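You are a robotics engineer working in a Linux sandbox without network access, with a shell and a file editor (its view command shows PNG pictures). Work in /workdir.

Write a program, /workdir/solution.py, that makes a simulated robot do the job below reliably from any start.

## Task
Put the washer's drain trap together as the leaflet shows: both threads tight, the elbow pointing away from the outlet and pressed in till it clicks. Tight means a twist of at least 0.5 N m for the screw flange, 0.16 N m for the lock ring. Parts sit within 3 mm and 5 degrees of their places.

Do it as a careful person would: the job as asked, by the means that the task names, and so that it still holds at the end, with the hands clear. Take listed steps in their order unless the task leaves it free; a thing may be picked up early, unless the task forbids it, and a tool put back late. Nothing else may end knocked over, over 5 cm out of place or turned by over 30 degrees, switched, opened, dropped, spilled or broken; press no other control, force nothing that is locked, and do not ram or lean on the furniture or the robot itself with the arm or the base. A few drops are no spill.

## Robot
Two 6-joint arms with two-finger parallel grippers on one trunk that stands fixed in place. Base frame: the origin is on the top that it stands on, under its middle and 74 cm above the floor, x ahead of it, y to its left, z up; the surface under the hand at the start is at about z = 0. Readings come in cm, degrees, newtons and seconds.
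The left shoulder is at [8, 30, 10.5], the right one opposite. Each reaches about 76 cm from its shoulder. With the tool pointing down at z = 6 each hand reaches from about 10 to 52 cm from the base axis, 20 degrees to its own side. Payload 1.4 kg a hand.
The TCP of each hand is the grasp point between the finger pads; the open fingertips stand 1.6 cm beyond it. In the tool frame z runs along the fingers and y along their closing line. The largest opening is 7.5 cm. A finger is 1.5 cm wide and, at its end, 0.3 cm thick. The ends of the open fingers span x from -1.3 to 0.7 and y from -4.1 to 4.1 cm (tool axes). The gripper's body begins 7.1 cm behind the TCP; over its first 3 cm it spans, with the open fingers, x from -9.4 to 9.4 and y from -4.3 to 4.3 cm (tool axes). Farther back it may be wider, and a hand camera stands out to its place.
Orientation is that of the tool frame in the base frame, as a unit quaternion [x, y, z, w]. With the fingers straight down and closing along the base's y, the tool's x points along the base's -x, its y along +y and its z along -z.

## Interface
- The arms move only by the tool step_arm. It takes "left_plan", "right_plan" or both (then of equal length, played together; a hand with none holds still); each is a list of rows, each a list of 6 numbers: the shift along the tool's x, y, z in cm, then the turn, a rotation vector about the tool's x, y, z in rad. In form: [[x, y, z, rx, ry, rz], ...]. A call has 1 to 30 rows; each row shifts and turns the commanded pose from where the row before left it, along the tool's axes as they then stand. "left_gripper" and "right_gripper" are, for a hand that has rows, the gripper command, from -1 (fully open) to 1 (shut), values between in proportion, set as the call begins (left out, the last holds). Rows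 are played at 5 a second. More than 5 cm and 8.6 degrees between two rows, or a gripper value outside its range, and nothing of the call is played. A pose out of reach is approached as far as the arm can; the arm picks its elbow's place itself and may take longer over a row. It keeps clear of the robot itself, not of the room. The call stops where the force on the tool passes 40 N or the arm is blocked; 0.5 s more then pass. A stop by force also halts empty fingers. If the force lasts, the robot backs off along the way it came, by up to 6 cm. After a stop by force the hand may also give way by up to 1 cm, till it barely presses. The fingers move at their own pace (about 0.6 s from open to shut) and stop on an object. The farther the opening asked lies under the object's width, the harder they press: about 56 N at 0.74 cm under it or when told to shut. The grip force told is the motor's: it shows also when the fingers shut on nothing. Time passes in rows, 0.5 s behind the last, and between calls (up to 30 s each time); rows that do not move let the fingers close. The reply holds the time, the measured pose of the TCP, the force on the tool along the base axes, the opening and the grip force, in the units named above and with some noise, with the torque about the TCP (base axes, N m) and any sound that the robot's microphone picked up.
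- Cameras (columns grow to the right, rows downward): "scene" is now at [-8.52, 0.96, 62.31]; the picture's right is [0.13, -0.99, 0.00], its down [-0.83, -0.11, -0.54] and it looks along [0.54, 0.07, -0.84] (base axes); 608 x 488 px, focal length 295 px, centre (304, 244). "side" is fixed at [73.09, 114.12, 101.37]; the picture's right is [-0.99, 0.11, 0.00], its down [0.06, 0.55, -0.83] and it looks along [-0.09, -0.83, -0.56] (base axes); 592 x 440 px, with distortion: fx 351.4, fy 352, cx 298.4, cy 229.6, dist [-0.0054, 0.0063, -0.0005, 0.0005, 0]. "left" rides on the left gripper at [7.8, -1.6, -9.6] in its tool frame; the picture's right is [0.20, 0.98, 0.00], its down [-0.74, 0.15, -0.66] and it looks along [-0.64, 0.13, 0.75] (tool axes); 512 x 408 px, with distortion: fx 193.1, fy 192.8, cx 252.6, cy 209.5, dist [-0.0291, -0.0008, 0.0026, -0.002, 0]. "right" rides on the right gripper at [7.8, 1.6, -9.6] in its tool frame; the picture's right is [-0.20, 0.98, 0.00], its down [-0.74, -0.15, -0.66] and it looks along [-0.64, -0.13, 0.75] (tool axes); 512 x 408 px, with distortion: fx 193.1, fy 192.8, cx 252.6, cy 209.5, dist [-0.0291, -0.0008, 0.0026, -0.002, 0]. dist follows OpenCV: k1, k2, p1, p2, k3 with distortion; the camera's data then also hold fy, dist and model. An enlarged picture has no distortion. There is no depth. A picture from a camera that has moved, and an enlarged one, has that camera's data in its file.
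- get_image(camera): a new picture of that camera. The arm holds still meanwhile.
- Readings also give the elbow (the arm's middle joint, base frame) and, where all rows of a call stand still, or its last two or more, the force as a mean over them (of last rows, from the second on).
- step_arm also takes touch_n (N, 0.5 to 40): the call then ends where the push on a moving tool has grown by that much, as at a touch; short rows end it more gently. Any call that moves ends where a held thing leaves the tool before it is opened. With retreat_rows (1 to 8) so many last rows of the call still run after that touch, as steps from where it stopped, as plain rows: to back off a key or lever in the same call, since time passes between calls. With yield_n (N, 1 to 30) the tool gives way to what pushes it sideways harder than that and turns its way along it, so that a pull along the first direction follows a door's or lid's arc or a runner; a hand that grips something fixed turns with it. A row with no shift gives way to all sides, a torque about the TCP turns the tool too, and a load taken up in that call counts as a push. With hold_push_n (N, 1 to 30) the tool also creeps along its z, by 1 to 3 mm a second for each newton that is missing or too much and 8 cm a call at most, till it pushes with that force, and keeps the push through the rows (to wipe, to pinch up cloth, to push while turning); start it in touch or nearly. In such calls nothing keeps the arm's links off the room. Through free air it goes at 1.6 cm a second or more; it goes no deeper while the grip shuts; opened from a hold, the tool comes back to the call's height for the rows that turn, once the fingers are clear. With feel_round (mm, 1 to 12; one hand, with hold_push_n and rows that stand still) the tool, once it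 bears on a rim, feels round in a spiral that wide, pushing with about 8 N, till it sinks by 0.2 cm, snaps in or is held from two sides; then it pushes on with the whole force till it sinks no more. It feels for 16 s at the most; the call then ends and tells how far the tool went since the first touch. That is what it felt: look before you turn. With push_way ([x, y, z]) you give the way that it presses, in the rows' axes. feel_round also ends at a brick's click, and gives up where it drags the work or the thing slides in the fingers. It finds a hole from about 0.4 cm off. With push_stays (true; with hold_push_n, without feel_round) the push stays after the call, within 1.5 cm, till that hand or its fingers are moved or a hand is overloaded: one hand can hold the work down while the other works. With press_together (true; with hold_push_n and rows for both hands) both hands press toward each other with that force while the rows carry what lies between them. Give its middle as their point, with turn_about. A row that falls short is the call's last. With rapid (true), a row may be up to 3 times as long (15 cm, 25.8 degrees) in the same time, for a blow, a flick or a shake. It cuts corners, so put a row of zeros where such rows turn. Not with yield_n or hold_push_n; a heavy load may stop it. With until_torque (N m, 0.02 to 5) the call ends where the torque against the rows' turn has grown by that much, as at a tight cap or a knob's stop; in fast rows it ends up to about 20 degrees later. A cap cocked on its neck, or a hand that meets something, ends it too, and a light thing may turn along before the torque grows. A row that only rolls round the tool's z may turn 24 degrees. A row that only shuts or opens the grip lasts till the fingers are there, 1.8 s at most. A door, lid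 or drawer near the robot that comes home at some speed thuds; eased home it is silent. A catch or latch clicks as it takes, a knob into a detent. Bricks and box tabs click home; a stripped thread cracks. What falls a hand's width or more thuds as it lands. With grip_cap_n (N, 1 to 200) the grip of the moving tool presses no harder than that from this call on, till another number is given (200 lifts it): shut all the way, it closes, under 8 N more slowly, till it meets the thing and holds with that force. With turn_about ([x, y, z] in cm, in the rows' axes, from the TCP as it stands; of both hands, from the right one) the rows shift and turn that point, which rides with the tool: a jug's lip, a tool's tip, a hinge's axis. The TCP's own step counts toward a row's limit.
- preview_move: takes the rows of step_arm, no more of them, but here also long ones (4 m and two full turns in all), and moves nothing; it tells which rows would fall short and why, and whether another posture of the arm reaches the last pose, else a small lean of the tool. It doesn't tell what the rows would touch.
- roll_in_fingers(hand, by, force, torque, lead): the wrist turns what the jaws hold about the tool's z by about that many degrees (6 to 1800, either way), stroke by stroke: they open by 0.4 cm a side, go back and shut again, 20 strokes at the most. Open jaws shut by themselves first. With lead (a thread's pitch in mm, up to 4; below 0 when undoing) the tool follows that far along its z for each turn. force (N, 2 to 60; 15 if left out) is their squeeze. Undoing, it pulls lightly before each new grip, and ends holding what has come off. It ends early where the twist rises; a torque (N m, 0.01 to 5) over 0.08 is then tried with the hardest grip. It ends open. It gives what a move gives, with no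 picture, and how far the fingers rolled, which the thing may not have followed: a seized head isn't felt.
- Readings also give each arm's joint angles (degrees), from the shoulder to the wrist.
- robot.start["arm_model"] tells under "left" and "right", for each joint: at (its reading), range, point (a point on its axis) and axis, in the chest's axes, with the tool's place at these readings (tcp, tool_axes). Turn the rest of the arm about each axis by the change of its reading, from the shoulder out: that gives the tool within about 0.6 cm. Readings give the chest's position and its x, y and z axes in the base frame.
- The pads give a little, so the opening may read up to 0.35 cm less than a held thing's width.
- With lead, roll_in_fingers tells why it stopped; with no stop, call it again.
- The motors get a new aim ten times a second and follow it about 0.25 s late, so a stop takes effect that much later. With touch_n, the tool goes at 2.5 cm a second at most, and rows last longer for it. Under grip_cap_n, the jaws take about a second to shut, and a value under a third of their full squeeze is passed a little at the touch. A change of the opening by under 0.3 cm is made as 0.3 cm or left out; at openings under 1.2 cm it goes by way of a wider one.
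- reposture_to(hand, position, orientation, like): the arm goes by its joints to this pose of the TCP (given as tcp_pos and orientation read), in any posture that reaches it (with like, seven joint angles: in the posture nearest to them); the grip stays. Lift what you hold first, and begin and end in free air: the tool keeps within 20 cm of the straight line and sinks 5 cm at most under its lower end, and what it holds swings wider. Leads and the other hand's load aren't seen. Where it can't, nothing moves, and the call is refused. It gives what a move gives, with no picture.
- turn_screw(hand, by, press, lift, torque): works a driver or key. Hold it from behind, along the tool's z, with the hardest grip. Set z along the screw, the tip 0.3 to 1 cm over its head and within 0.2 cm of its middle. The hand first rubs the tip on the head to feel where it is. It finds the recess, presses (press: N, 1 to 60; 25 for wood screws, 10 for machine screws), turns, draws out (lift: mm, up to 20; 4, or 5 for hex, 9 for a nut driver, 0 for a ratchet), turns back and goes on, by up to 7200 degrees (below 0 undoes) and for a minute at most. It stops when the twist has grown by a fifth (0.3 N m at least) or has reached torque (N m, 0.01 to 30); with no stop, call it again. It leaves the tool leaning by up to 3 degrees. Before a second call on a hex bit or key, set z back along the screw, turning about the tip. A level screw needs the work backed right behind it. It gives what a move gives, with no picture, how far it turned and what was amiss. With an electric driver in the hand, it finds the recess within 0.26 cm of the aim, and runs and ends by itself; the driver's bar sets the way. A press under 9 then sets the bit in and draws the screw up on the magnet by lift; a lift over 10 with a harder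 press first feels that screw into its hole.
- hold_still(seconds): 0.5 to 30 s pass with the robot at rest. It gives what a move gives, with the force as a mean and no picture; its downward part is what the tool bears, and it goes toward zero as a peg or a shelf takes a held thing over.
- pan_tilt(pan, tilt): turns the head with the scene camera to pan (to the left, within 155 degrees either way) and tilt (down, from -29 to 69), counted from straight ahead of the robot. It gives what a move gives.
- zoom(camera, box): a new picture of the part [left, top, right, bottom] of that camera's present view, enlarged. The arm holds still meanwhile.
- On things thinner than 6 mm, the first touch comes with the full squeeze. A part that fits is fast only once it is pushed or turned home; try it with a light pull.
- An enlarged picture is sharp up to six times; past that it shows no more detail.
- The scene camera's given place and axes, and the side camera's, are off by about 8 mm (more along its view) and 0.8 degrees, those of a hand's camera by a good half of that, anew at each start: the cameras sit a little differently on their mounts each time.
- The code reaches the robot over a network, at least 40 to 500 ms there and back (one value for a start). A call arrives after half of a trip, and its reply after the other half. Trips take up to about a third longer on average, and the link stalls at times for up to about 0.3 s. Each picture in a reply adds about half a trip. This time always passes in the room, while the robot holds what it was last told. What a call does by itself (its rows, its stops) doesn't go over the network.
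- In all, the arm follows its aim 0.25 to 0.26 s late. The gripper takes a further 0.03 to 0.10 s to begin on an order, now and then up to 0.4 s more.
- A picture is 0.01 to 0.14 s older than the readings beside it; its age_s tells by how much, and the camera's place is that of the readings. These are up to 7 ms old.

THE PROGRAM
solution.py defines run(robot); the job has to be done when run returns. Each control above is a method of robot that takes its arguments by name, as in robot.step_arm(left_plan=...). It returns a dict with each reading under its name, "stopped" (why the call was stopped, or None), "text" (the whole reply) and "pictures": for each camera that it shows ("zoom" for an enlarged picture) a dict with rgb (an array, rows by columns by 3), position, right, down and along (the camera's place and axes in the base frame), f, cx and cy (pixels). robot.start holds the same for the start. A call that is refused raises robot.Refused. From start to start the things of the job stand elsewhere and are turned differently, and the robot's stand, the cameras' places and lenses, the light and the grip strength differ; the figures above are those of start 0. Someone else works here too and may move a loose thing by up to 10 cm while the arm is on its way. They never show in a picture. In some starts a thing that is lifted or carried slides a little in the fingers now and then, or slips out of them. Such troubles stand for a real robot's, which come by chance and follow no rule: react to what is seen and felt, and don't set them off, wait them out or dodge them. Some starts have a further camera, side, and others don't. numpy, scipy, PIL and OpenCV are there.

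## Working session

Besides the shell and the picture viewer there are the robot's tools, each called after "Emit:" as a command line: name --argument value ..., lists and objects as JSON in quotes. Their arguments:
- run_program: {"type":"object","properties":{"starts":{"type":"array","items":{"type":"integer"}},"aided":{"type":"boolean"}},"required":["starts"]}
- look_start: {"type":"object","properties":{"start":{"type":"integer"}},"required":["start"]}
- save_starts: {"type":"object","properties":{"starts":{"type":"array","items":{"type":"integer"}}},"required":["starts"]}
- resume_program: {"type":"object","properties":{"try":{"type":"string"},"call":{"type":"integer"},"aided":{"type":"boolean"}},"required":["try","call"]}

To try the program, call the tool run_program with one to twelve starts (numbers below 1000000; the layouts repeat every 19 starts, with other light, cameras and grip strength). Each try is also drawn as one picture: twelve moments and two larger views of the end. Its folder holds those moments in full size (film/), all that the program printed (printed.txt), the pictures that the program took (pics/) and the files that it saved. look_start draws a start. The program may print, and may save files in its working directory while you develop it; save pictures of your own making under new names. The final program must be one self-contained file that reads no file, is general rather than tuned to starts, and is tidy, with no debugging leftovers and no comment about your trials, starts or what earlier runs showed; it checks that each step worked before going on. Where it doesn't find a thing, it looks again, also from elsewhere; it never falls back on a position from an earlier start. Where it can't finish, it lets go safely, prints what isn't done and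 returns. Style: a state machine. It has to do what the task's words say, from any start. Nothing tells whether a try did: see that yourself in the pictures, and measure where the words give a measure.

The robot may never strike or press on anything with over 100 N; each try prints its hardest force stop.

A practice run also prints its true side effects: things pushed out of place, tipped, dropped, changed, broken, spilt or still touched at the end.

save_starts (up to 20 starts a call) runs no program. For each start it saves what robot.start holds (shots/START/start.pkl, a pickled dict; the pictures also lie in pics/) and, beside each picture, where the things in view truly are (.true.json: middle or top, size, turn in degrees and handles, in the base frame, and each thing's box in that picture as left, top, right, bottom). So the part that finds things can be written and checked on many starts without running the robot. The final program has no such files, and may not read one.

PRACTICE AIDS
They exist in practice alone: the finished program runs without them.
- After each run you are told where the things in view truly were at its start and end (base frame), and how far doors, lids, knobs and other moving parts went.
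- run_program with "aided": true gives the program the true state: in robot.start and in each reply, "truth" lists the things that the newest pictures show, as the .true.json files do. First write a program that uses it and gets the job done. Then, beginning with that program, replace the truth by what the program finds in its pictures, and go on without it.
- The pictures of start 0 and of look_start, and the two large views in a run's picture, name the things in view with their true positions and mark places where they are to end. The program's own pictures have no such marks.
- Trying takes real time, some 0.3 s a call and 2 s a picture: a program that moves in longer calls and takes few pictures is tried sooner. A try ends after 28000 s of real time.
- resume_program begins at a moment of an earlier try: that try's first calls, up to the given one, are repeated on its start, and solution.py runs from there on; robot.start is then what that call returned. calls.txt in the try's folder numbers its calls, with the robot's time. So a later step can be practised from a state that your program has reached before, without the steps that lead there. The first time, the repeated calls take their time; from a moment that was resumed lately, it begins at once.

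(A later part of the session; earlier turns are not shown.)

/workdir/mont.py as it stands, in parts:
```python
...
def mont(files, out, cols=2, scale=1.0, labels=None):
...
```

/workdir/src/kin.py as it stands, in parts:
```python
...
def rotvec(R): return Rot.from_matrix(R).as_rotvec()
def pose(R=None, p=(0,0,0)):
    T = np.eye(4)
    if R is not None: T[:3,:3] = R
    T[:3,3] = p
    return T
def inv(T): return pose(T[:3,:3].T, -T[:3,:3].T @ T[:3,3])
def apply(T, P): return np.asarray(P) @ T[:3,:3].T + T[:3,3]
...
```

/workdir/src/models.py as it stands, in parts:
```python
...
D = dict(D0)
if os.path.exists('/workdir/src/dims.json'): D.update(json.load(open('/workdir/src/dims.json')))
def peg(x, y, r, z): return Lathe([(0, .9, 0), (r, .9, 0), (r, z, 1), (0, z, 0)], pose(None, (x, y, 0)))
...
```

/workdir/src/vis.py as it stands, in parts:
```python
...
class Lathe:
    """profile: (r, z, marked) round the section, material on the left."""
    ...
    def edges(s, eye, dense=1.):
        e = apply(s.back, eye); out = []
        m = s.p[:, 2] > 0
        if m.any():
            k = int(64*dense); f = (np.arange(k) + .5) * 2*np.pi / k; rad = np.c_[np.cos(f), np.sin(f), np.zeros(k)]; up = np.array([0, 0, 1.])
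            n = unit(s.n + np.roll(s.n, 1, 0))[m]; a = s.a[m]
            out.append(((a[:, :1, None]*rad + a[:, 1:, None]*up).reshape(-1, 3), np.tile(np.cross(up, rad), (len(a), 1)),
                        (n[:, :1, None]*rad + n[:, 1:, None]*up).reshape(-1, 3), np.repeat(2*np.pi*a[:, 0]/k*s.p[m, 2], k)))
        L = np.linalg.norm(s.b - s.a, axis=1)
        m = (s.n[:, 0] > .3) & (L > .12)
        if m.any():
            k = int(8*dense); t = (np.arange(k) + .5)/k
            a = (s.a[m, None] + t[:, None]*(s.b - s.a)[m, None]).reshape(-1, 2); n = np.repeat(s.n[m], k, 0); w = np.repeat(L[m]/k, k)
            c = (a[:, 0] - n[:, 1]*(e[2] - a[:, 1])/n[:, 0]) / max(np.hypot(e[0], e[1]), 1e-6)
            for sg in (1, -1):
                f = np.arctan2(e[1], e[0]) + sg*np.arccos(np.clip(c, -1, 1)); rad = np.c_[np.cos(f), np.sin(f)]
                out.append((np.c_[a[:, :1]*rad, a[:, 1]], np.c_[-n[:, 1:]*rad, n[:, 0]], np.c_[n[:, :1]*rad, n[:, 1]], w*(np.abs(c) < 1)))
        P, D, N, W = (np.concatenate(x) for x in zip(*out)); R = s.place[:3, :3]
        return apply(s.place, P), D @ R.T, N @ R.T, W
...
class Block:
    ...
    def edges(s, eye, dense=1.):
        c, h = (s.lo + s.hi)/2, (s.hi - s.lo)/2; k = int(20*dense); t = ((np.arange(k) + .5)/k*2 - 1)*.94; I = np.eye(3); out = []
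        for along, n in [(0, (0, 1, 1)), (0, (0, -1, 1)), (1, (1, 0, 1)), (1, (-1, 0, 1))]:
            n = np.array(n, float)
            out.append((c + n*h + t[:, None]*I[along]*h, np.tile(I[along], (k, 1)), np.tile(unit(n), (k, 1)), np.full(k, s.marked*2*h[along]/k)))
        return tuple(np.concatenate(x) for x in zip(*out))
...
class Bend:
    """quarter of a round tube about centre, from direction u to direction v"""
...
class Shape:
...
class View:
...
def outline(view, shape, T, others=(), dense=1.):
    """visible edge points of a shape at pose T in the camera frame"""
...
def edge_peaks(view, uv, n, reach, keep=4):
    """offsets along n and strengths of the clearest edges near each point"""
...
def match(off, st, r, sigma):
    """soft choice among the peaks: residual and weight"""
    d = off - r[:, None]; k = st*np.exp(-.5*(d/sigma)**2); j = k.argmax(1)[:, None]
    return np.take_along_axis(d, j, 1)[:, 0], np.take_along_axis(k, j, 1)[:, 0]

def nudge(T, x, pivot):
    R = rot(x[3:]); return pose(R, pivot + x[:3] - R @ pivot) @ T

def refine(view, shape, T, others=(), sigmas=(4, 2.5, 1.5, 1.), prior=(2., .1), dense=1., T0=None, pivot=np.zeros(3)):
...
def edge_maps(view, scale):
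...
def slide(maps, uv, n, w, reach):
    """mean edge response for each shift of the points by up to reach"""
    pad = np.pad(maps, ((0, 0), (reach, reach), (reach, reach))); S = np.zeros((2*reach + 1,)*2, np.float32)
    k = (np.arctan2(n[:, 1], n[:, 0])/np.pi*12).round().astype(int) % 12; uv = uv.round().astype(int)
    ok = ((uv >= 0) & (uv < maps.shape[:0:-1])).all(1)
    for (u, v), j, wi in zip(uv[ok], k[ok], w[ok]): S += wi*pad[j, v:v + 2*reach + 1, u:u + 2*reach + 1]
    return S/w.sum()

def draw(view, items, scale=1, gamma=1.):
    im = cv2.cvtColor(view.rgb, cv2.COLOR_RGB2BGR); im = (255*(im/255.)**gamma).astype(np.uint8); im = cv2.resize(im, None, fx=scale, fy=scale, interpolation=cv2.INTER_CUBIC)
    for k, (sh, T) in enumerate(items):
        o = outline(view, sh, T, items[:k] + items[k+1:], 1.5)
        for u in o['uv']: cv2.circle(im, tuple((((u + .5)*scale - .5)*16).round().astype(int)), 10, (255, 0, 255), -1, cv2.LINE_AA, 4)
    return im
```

View /workdir/tmp/a.png

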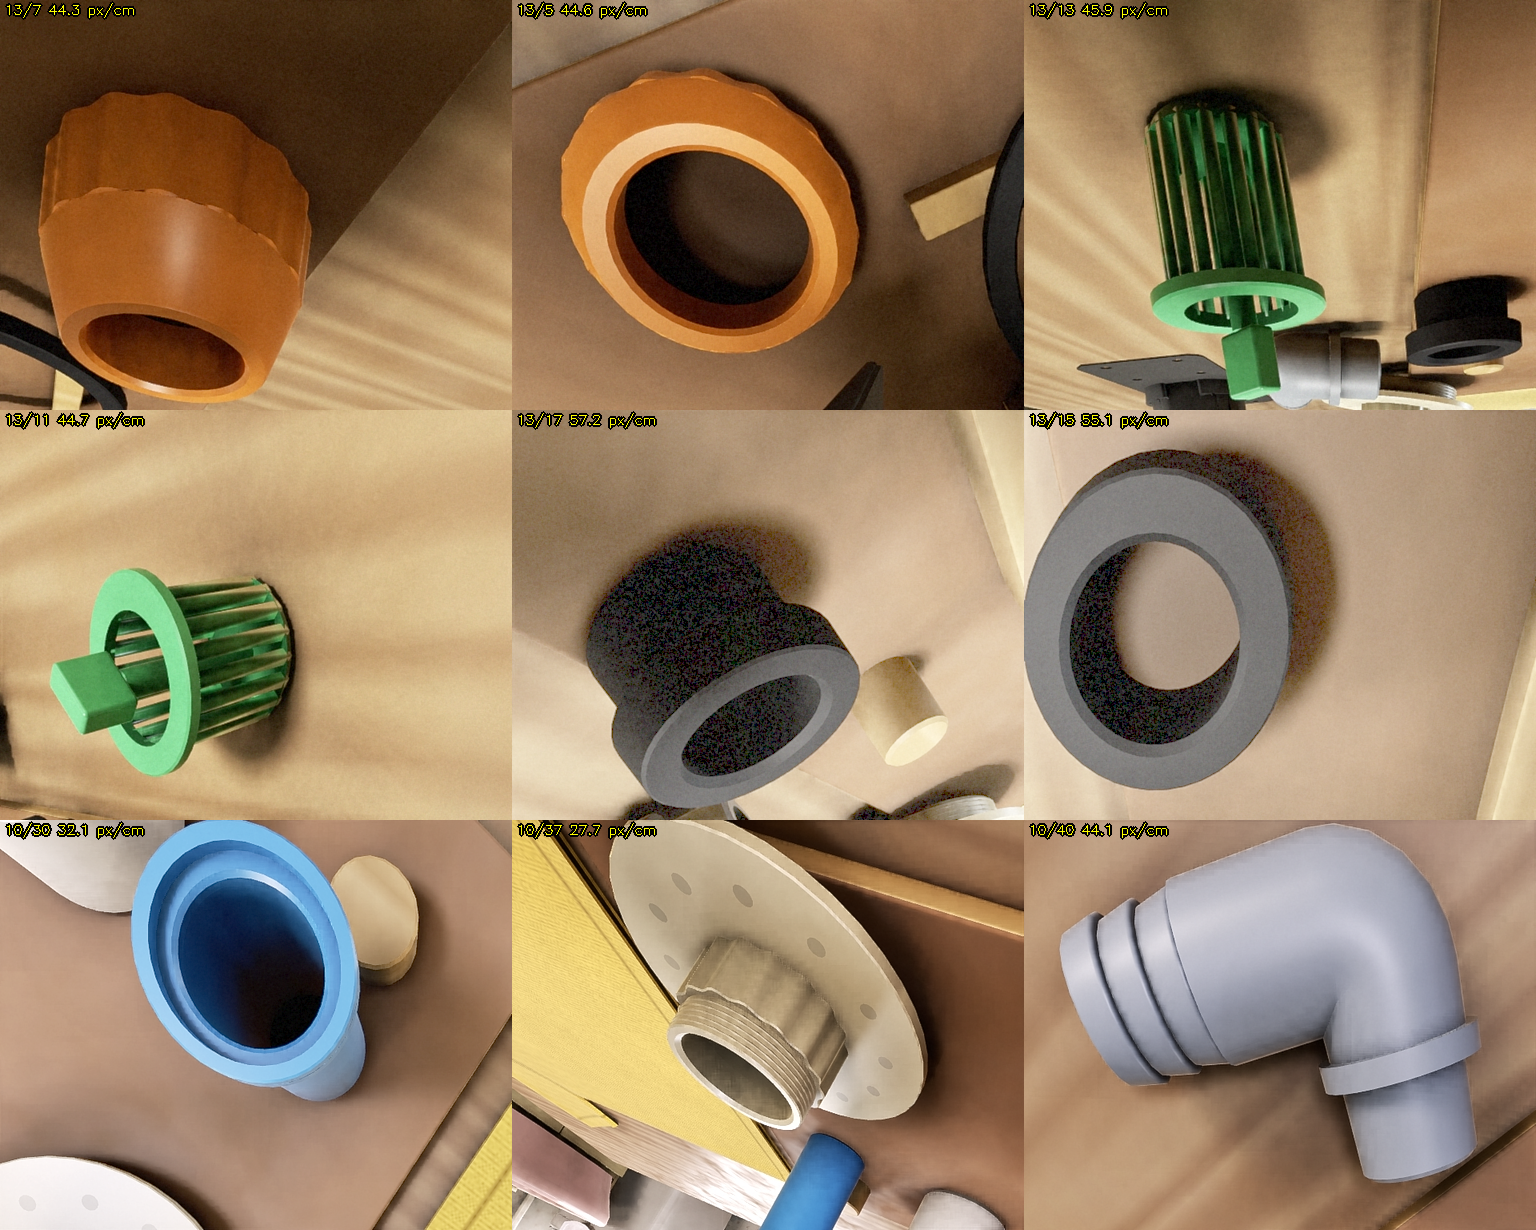

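```bash
cd /workdir; cat >> src/models.py <<'EOF'
P0 = dict(
 cup=dict(R=2.9, r=2.6, h=5.6),
 gasket=dict(R=5.7, r=4.9, h=.6, c=.08),
 pipe=dict(R=2.4, b=2.0, z0=8.4, h=9.4, r1=2.0, z1=9.0, r=1.62, r2=1.75, z2=8.85),
 flange=dict(R=5.8, sk=4.4, z0=1.0, z1=1.4, hub=2.72, z2=3.6, th=2.45, h=4.8, r=2.05, t=2.35),
 basket=dict(R=1.95, b0=1.3, b1=1.5, z0=3.6, z1=3.9, r=1.25),
 ring=dict(R=2.95, z0=1.6, c0=2.88, c1=2.35, h=3.4, r=1.92, z1=2.6),
 bush=dict(R=2.3, b=1.9, z0=1.4, h=2.2, r=1.35, r1=1.55, z1=2.0),
 elbow=dict(R=1.8, s=1.35, si=1.0, z0=1.9, z1=2.4, t=1.6, br=1.7, hz=4.5, x0=3.9, x1=4.6, x2=5.3, L=6.0, b0=1.55, b1=1.42, hi=1.15))
for n in P0:
    for k, v in P0[n].items(): D.setdefault(n + '.' + k, v)
class Sub:
    def __init__(s, d, n): s.__dict__ = {k.split('.')[1]: v for k, v in d.items() if k.startswith(n + '.')}
def part(n, d):
    p = Sub(d, n)
    if n == 'cup': return Shape(Lathe([(0, 0, 0), (p.R, 0, .6), (p.R, p.h, 1), (p.r, p.h, 1), (p.r, .3, 0), (0, .3, 0)]))
    if n == 'gasket': return Shape(Lathe([(p.r, 0, 1), (p.R, 0, 1), (p.R, p.h, 1), (p.r, p.h, 1)]))
    if n == 'pipe': return Shape(Lathe([(p.r, 0, 0), (p.b, 0, .6), (p.b, p.z0, 0), (p.R, p.z0, 1), (p.R, p.h, 1), (p.r1, p.h, 1), (p.r1, p.z1, 0), (p.r2, p.z1, 0), (p.r, p.z2, 1)]))
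    if n == 'flange': return Shape(Lathe([(p.r, 0, 0), (p.sk, 0, .6), (p.sk, p.z0, 0), (p.R, p.z0, 1), (p.R, p.z1, 1), (p.hub, p.z1, 0), (p.hub, p.z2, 0), (p.th, p.z2, 0), (p.th, p.h-.1, 0), (p.t, p.h, 1), (p.r, p.h, 1)]))
    if n == 'basket': return Shape(Lathe([(0, 0, 0), (p.b0, 0, .6), (p.b1, p.z0, 0), (p.R, p.z0, 1), (p.R, p.z1, 1), (p.r, p.z1, 1), (p.r, .3, 0), (0, .3, 0)]))
    if n == 'ring': return Shape(Lathe([(2.5, 0, 0), (p.R, 0, .4), (p.R, p.z0, 0), (p.c0, p.z0, 0), (p.c1, p.h, 1), (p.r, p.h, 1), (p.r, p.z1, .5), (2.5, p.z1, 0)]))
    if n == 'bush': return Shape(Lathe([(p.r, 0, .5), (p.b, 0, .6), (p.b, p.z0, 0), (p.R, p.z0, 1), (p.R, p.h, 1), (p.r1, p.h, 0), (p.r, p.z1, 1)]))
    if n == 'elbow': return Shape(Lathe([(p.si, 0, 1), (p.s, 0, 1), (p.s, p.z0, 0), (p.R, p.z0, 1), (p.R, p.z1, 1), (p.t, p.z1, 0), (p.t, p.hz - p.br, 0), (p.si, p.hz - p.br, 0)]),
        Bend((p.br, 0, p.hz - p.br), (-1, 0, 0), (0, 0, 1), p.br, p.t),
        Lathe([(p.hi, p.br, 0), (p.t, p.br, 0), (p.t, p.x0, 0), (p.b0, p.x0, 0), (p.b1, p.x1, 0), (p.b0, p.x1, .7), (p.b1, p.x2, 0), (p.b0, p.x2, .7), (p.b1, p.L, 1), (p.hi, p.L, 1)], pose(rot([0, np.pi/2, 0]), (0, 0, p.hz))))
def save(d): json.dump({k: round(float(v), 3) for k, v in d.items()}, open('/workdir/src/dims.json', 'w'))
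def bundle(build, d, keys, obs, sigmas, prior=.15):
    """obs: list of [view, T]; refines the dimensions and poses together"""
    d0 = dict(d)
    for sigma in sigmas:
        sh = build(d); shs = [build({**d, k: d[k] + .003}) for k in keys]
        A = np.eye(len(keys))/prior**2; b = np.array([d0[k] - d[k] for k in keys])/prior**2; back = []
        for ob in obs:
            v, T = ob[:2]; o = outline(v, sh, T, ob[2] if len(ob) > 2 else ()); eye = inv(T)[:3, 3]
            off, st = edge_peaks(v, o['uv'], o['n'], int(2.5*sigma + 1)); e, k = match(off, st, np.zeros(len(off)), sigma); w0 = np.minimum(o['w'], 8)/8; w = w0*k/sigma**2
            Pc = apply(T, o['P']); G = np.c_[o['n'], -(o['n']*Pc[:, :2]).sum(1)/Pc[:, 2]]*(v.f/Pc[:, 2:]); c = T[:3, 3]
            J = np.c_[G, np.cross(Pc - c, G)]; K = np.array([(((s.edges(eye)[0][o['i']] - o['P']) @ T[:3, :3].T)*G).sum(1)/.003 for s in shs]).T
            Hi = np.linalg.inv(J.T @ (J*w[:, None]) + np.diag([1, 1, 1, 100, 100, 100])); X = K.T @ (J*w[:, None]); g = J.T @ (w*e)
            A += K.T @ (K*w[:, None]) - X @ Hi @ X.T; b += K.T @ (w*e) - X @ Hi @ g; back.append((Hi, X, g, c, (w0*k).sum()/w0.sum()))
        x = np.linalg.solve(A, b)
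        for k, dx in zip(keys, x): d[k] += dx
        for ob, (Hi, X, g, c, q) in zip(obs, back): ob[1] = nudge(ob[1], Hi @ (g - X.T @ x), c)
    return [round(b[4], 2) for b in back]
def seek(v, sh, T, centre, reach=90, scales=(.9, .95, 1, 1.05, 1.1), sc=.3, top=3, **kw):
    maps = edge_maps(v, sc); c = []; m = apply(T, centre); R = int(reach*sc)
    for s in scales:
        Ta = pose(None, m*(1/s - 1)) @ T; o = outline(v, sh, Ta, dense=.7)
        if len(o['i']) < 10: continue
        S = slide(maps, (o['uv'] + .5)*sc - .5, o['n'], o['w'], R)
        j = np.unravel_index(S.argmax(), S.shape); d = (np.array(j[::-1]) - R)/sc
        c.append((S.max(), pose(None, np.r_[d/v.f*m[2]/s, 0]) @ Ta))
    c.sort(key=lambda x: -x[0])
    return max((refine(v, sh, x[1], sigmas=(12, 8, 6, 4, 3, 2), pivot=np.array(centre, float), **kw) for x in c[:top]), key=lambda r: r[1])
EOF
cat > tmp/d1.py <<'EOF'
import sys,pickle,glob,time; sys.path[:0]=['/workdir/src','/workdir']
from models import *; from mont import mont
L={s:[l for l in pickle.load(open(f'runs/007_start{s}/log.pkl','rb')) if l[0]=='shot' and l[-1]=='close'] for s in(10,13,8)}
R=range
sets=dict(gasket=[(10,k) for k in R(5)]+[(13,k) for k in R(5)],ring=[(13,k) for k in R(5,10)],basket=[(13,k) for k in R(10,15)],bush=[(13,k) for k in R(15,20)],
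 cup=[(10,k) for k in (25,27,28,29)]+[(8,k) for k in R(25,30)],pipe=[(10,k) for k in R(30,35)]+[(8,k) for k in R(30,35)],flange=[(10,k) for k in R(35,40)],elbow=[(10,k) for k in (40,41,42,44)])
A=[];lab=[];keep={}
for n in sys.argv[1:]:
    obs=[]; sh=part(n,D)
    for s,k in sets[n]:
        l=L[s][k]; v=View(l[5]); t=[t for t in l[6] if t['name']==l[-2]][0]
        if n=='elbow':
            c=np.array([2.1,0,3.05]); r=[]
            for yaw in np.arange(0,360,20):
              for sg in(1,-1):
                Rm=rot([0,0,np.radians(yaw)])@rot([sg*np.radians(97),0,0]); T=inv(v.given)@pose(Rm,t['centre']-Rm@c)
                if obs and np.linalg.norm(rotvec(Rm.T@(obs[0][0].given@obs[0][1])[:3,:3]))>.4: continue
                r.append(seek(v,sh,T,c,top=1,scales=(1,)))
            T,q,H=max(r,key=lambda r:r[1])
        else:
            h=t['size'][2]/2; T,q,H=seek(v,sh,inv(v.given)@pose(None,np.array(t['centre'])-[0,0,h]),(0,0,h),prior=(1,.05))
        obs.append([v,T])
    keys=[k for k in D if k.startswith(n+'.') and k!=n+'.R']
    q=bundle(lambda d:part(n,d),D,keys,obs,(8,8,6,6,4,4,3,3,2,2,1.5,1.5,1.5),prior=.1)
    print(n,q,{k.split('.')[1]:round(float(D[k]),2) for k in keys}); keep[n]=obs
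    for o in (obs[:4] if len(sys.argv)<4 else obs[0:4:2] if len(sys.argv)>5 else obs[:4]): A.append(draw(o[0],[(part(n,D),o[1])],1,.7))
pickle.dump(D,open('tmp/D.pkl','wb'))
mont(A,'tmp/a.png',4,.9)
EOF
python3 tmp/d1.py gasket ring basket bush cup pipe flange elbow
```

```text
gasket [np.float64(0.73), np.float64(0.74), np.float64(0.71), np.float64(0.69), np.float64(0.74), np.float64(0.64), np.float64(0.69), np.float64(0.47), np.float64(0.45), np.float64(0.47)] {'r': 4.87, 'h': 0.49, 'c': 0.08}
ring [np.float64(0.71), np.float64(0.66), np.float64(0.68), np.float64(0.54), np.float64(0.64)] {'z0': 1.62, 'c0': 2.94, 'c1': 2.34, 'h': 3.31, 'r': 1.94, 'z1': 2.78}
basket [np.float64(0.85), np.float64(0.7), np.float64(0.71), np.float64(0.7), np.float64(0.7)] {'b0': 1.24, 'b1': 1.63, 'z0': 3.49, 'z1': 3.74, 'r': 1.28}
bush [np.float64(0.75), np.float64(0.28), np.float64(0.66), np.float64(0.7), np.float64(0.26)] {'b': 1.81, 'z0': 1.41, 'h': 2.23, 'r': 1.48, 'r1': 1.55, 'z1': 2.11}
cup [np.float64(0.82), np.float64(0.74), np.float64(0.65), np.float64(0.77), np.float64(0.88), np.float64(0.78), np.float64(0.71), np.float64(0.74), np.float64(0.74)] {'r': 2.58, 'h': 5.34}
pipe [np.float64(0.87), np.float64(0.79), np.float64(0.83), np.float64(0.81), np.float64(0.84), np.float64(0.9), np.float64(0.82), np.float64(0.81), np.float64(0.85), np.float64(0.82)] {'b': 1.97, 'z0': 8.48, 'h': 9.3, 'r1': 2.04, 'z1': 9.0, 'r': 1.62, 'r2': 1.75, 'z2': 8.81}Traceback (most recent call last):
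  File "/workdir/tmp/d1.py", line 24, in <module>
    q=bundle(lambda d:part(n,d),D,keys,obs,(8,8,6,6,4,4,3,3,2,2,1.5,1.5,1.5),prior=.1)
  File "/workdir/src/models.py", line 54, in bundle
    J = np.c_[G, np.cross(Pc - c, G)]; K = np.array([(((s.edges(eye)[0][o['i']] - o['P']) @ T[:3, :3].T)*G).sum(1)/.003 for s in shs]).T
                                                        ~~~~~~~~~~~~~~~^^^^^^^^
IndexError: index 384 is out of bounds for axis 0 with size 384
```

View /workdir/tmp/a.png

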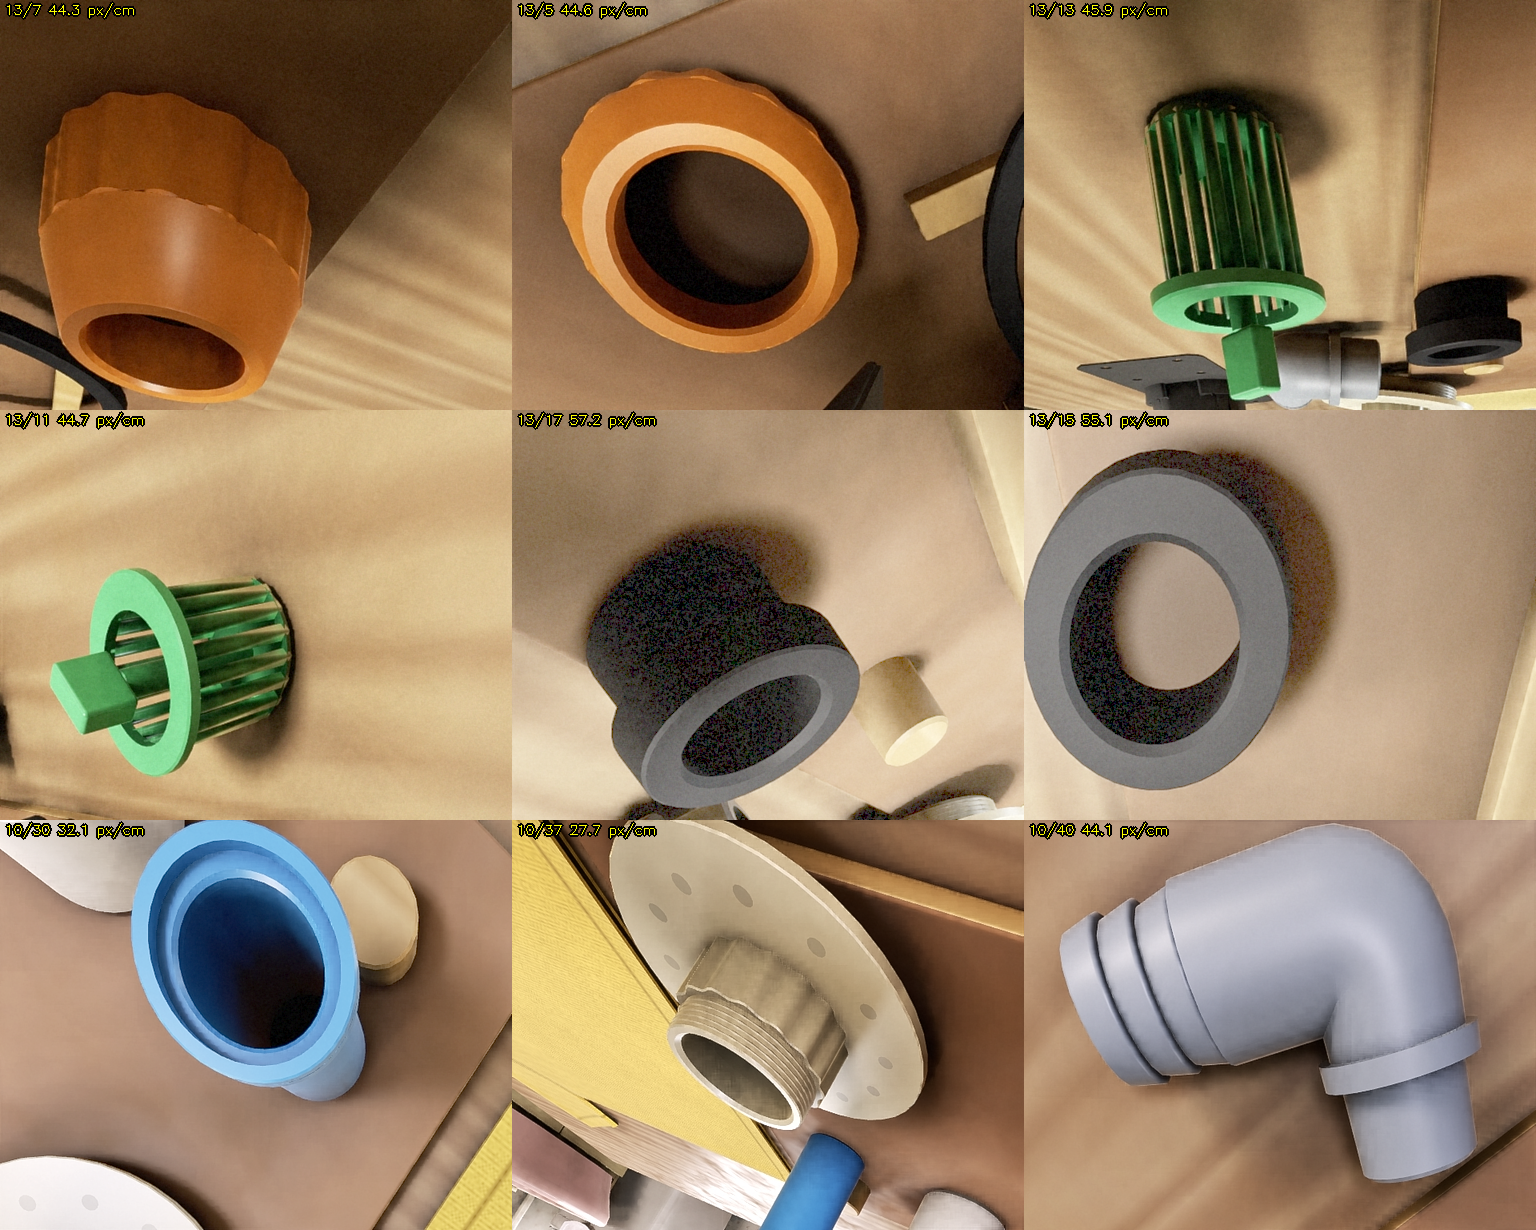

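```bash
cd /workdir; python3 - <<'EOF'
import re
s=open('src/vis.py').read()
s=s.replace("""        m = s.p[:, 2] > 0
""","""        m = s.p[:, 2] != 0
""").replace("""            out.append(((a[:, :1, None]*rad + a[:, 1:, None]*up).reshape(-1, 3), np.tile(np.cross(up, rad), (len(a), 1)),
                        (n[:, :1, None]*rad + n[:, 1:, None]*up).reshape(-1, 3), np.repeat(2*np.pi*a[:, 0]/k*s.p[m, 2], k)))
""","""            facing = [x[:, :1]*(rad @ e - a[:, :1]) + x[:, 1:]*(e[2] - a[:, 1:]) > 0 for x in (s.n[m], np.roll(s.n, 1, 0)[m])]
            w = np.where(facing[0] != facing[1], np.abs(s.p[m, 2:]), np.maximum(s.p[m, 2:], 0)*facing[0])*2*np.pi*a[:, :1]/k
            out.append(((a[:, :1, None]*rad + a[:, 1:, None]*up).reshape(-1, 3), np.tile(np.cross(up, rad), (len(a), 1)),
                        (n[:, :1, None]*rad + n[:, 1:, None]*up).reshape(-1, 3), w.ravel()))
""").replace("m = (s.n[:, 0] > .3) & (L > .12)","m = s.n[:, 0] > .3")
open('src/vis.py','w').write(s)
s=open('src/models.py').read()
a=s.index("P0 = dict("); b=s.index("for n in P0:")
s=s[:a]+"""P0 = dict(
 cup=dict(R=2.9, r=2.6, cr=.2, cz=.3, c=.05),
 gasket=dict(R=5.7, r=4.9, c=.08),
 pipe=dict(R=2.4, b=2.0, z0=8.45, r1=2.04, z1=9.05, r=1.62, r2=1.75, z2=8.85, c=.06, cb=.1),
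 flange=dict(R=5.8, sk=4.4, z0=1.0, z1=1.4, hub=2.72, z2=3.6, th=2.45, r=2.05, t=2.35, c=.08),
 basket=dict(R=1.95, b0=1.25, b1=1.6, z0=3.5, z1=3.8, r=1.28),
 ring=dict(R=2.97, z0=1.62, c0=2.94, c1=2.34, r=1.94, z1=2.8, c=.08),
 bush=dict(R=2.3, b=1.82, z0=1.4, r=1.35, r1=1.55, z1=2.0, c=.08, cb=.1),
 elbow=dict(R=1.8, s=1.35, si=1.0, z0=1.9, z1=2.4, t=1.6, br=1.7, hz=4.5, x0=3.9, x1=4.6, x2=5.3, L=6.0, b0=1.55, b1=1.42, hi=1.15, c=.1))
"""+s[b:]
a=s.index("    if n == 'cup'"); b=s.index("        Bend(")
s=s[:a]+"""    if n == 'cup': return Shape(Lathe([(0, 0, 0), (p.R - p.cr, 0, -.6), (p.R, p.cz, -.6), (p.R, 5.6 - p.c, -1), (p.R - p.c, 5.6, 1), (p.r, 5.6, 1), (p.r, .3, 0), (0, .3, 0)]))
    if n == 'gasket': c = p.c; return Shape(Lathe([(p.r + c, 0, -1), (p.R - c, 0, -1), (p.R, c, -1), (p.R, .6 - c, -1), (p.R - c, .6, -1), (p.r + c, .6, -1), (p.r, .6 - c, -1), (p.r, c, -1)]))
    if n == 'pipe': return Shape(Lathe([(p.r, 0, 0), (p.b - p.cb, 0, -.6), (p.b, p.cb, -.6), (p.b, p.z0, 0), (p.R, p.z0, 1), (p.R, 9.4 - p.c, -1), (p.R - p.c, 9.4, 1), (p.r1, 9.4, 1), (p.r1, p.z1, 0), (p.r2, p.z1, -1), (p.r, p.z2, 1)]))
    if n == 'flange': return Shape(Lathe([(p.r, 0, 0), (p.sk, 0, .6), (p.sk, p.z0, 0), (p.R, p.z0, 1), (p.R, p.z1 - p.c, -1), (p.R - p.c, p.z1, 1), (p.hub, p.z1, 0), (p.hub, p.z2, 0), (p.th, p.z2, 0), (p.th, 4.7, -1), (p.t, 4.8, 1), (p.r, 4.8, 1)]))
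    if n == 'basket': return Shape(Lathe([(0, 0, 0), (p.b0, 0, .6), (p.b1, p.z0, 0), (p.R, p.z0, 1), (p.R, p.z1, 1), (p.r, p.z1, 1), (p.r, .3, 0), (0, .3, 0)]))
    if n == 'ring': return Shape(Lathe([(2.5, 0, 0), (p.R, p.c, -.4), (p.R, p.z0, 0), (p.c0, p.z0, 0), (p.c1, 3.4, 1), (p.r, 3.4, 1), (p.r, p.z1, .5), (2.5, p.z1, 0)]))
    if n == 'bush': return Shape(Lathe([(p.r, 0, -.5), (p.b - p.cb, 0, -.6), (p.b, p.cb, -.6), (p.b, p.z0, 0), (p.R, p.z0, -1), (p.R, 2.2 - p.c, -1), (p.R - p.c, 2.2, 1), (p.r1, 2.2, -1), (p.r, p.z1, 1)]))
    if n == 'elbow': return Shape(Lathe([(p.si, 0, 1), (p.s - p.c, 0, -1), (p.s, p.c, -1), (p.s, p.z0, 0), (p.R, p.z0, 1), (p.R, p.z1, 1), (p.t, p.z1, 0), (p.t, p.hz - p.br, 0), (p.si, p.hz - p.br, 0)]),
"""+s[b:]
s=s.replace("return [round(b[4], 2) for b in back]","return [round(float(b[4]), 2) for b in back]").replace("(((s.edges(eye)[0][o['i']] - o['P']) @ T[:3, :3].T)*G).sum(1)/.003 for s in shs","(((x[o['i']] - o['P']) @ T[:3, :3].T)*G).sum(1)/.003 if len(x) == n0 else 0*e for x in [s.edges(eye)[0] for s in shs]").replace("eye = inv(T)[:3, 3]\n            off","eye = inv(T)[:3, 3]; n0 = len(sh.edges(eye)[0])\n            off")
open('src/models.py','w').write(s)
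s=open('tmp/d1.py').read().replace("gasket=[(10,k) for k in R(5)]+[(13,k) for k in R(5)]","gasket=[(10,k) for k in R(5)]+[(13,k) for k in R(2)]").replace("obs[0:4:2]","obs[1:5:2]")
open('tmp/d1.py','w').write(s)
EOF
python3 tmp/d1.py gasket ring basket bush cup pipe flange elbow
```

```text
gasket [0.85, 0.82, 0.83, 0.44, 0.84, 0.71, 0.55] {'r': 4.89, 'c': 0.07}
ring [0.6, 0.69, 0.68, 0.54, 0.68] {'z0': 1.64, 'c0': 2.98, 'c1': 2.36, 'r': 1.95, 'z1': 3.15, 'c': 0.04}
basket [0.85, 0.72, 0.72, 0.71, 0.71] {'b0': 1.24, 'b1': 1.63, 'z0': 3.35, 'z1': 3.61, 'r': 1.28}
bush [0.77, 0.26, 0.7, 0.75, 0.24] {'b': 1.81, 'z0': 1.45, 'r': 1.48, 'r1': 1.53, 'z1': 2.06, 'c': 0.02, 'cb': 0.07}
cup [0.86, 0.74, 0.72, 0.79, 0.88, 0.8, 0.73, 0.75, 0.74] {'r': 2.58, 'cr': 0.21, 'cz': 0.29, 'c': 0.01}
pipe [0.88, 0.81, 0.83, 0.79, 0.85, 0.91, 0.83, 0.8, 0.85, 0.82] {'b': 1.97, 'z0': 8.57, 'r1': 2.04, 'z1': 9.06, 'r': 1.62, 'r2': 1.74, 'z2': 8.91, 'c': 0.01, 'cb': 0.1}
flange [0.76, 0.62, 0.67, 0.68, 0.64] {'sk': 4.32, 'z0': 1.25, 'z1': 1.64, 'hub': 2.77, 'z2': 3.6, 'th': 2.49, 'r': 2.01, 't': 2.48, 'c': 0.04}
elbow [0.78, 0.64, 0.77, 0.82] {'s': 1.44, 'si': 1.08, 'z0': 2.0, 'z1': 2.53, 't': 1.56, 'br': 1.24, 'hz': 4.54, 'x0': 3.8, 'x1': 4.43, 'x2': 5.24, 'L': 6.0, 'b0': 1.49, 'b1': 1.37, 'hi': 1.32, 'c': 0.14}
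```

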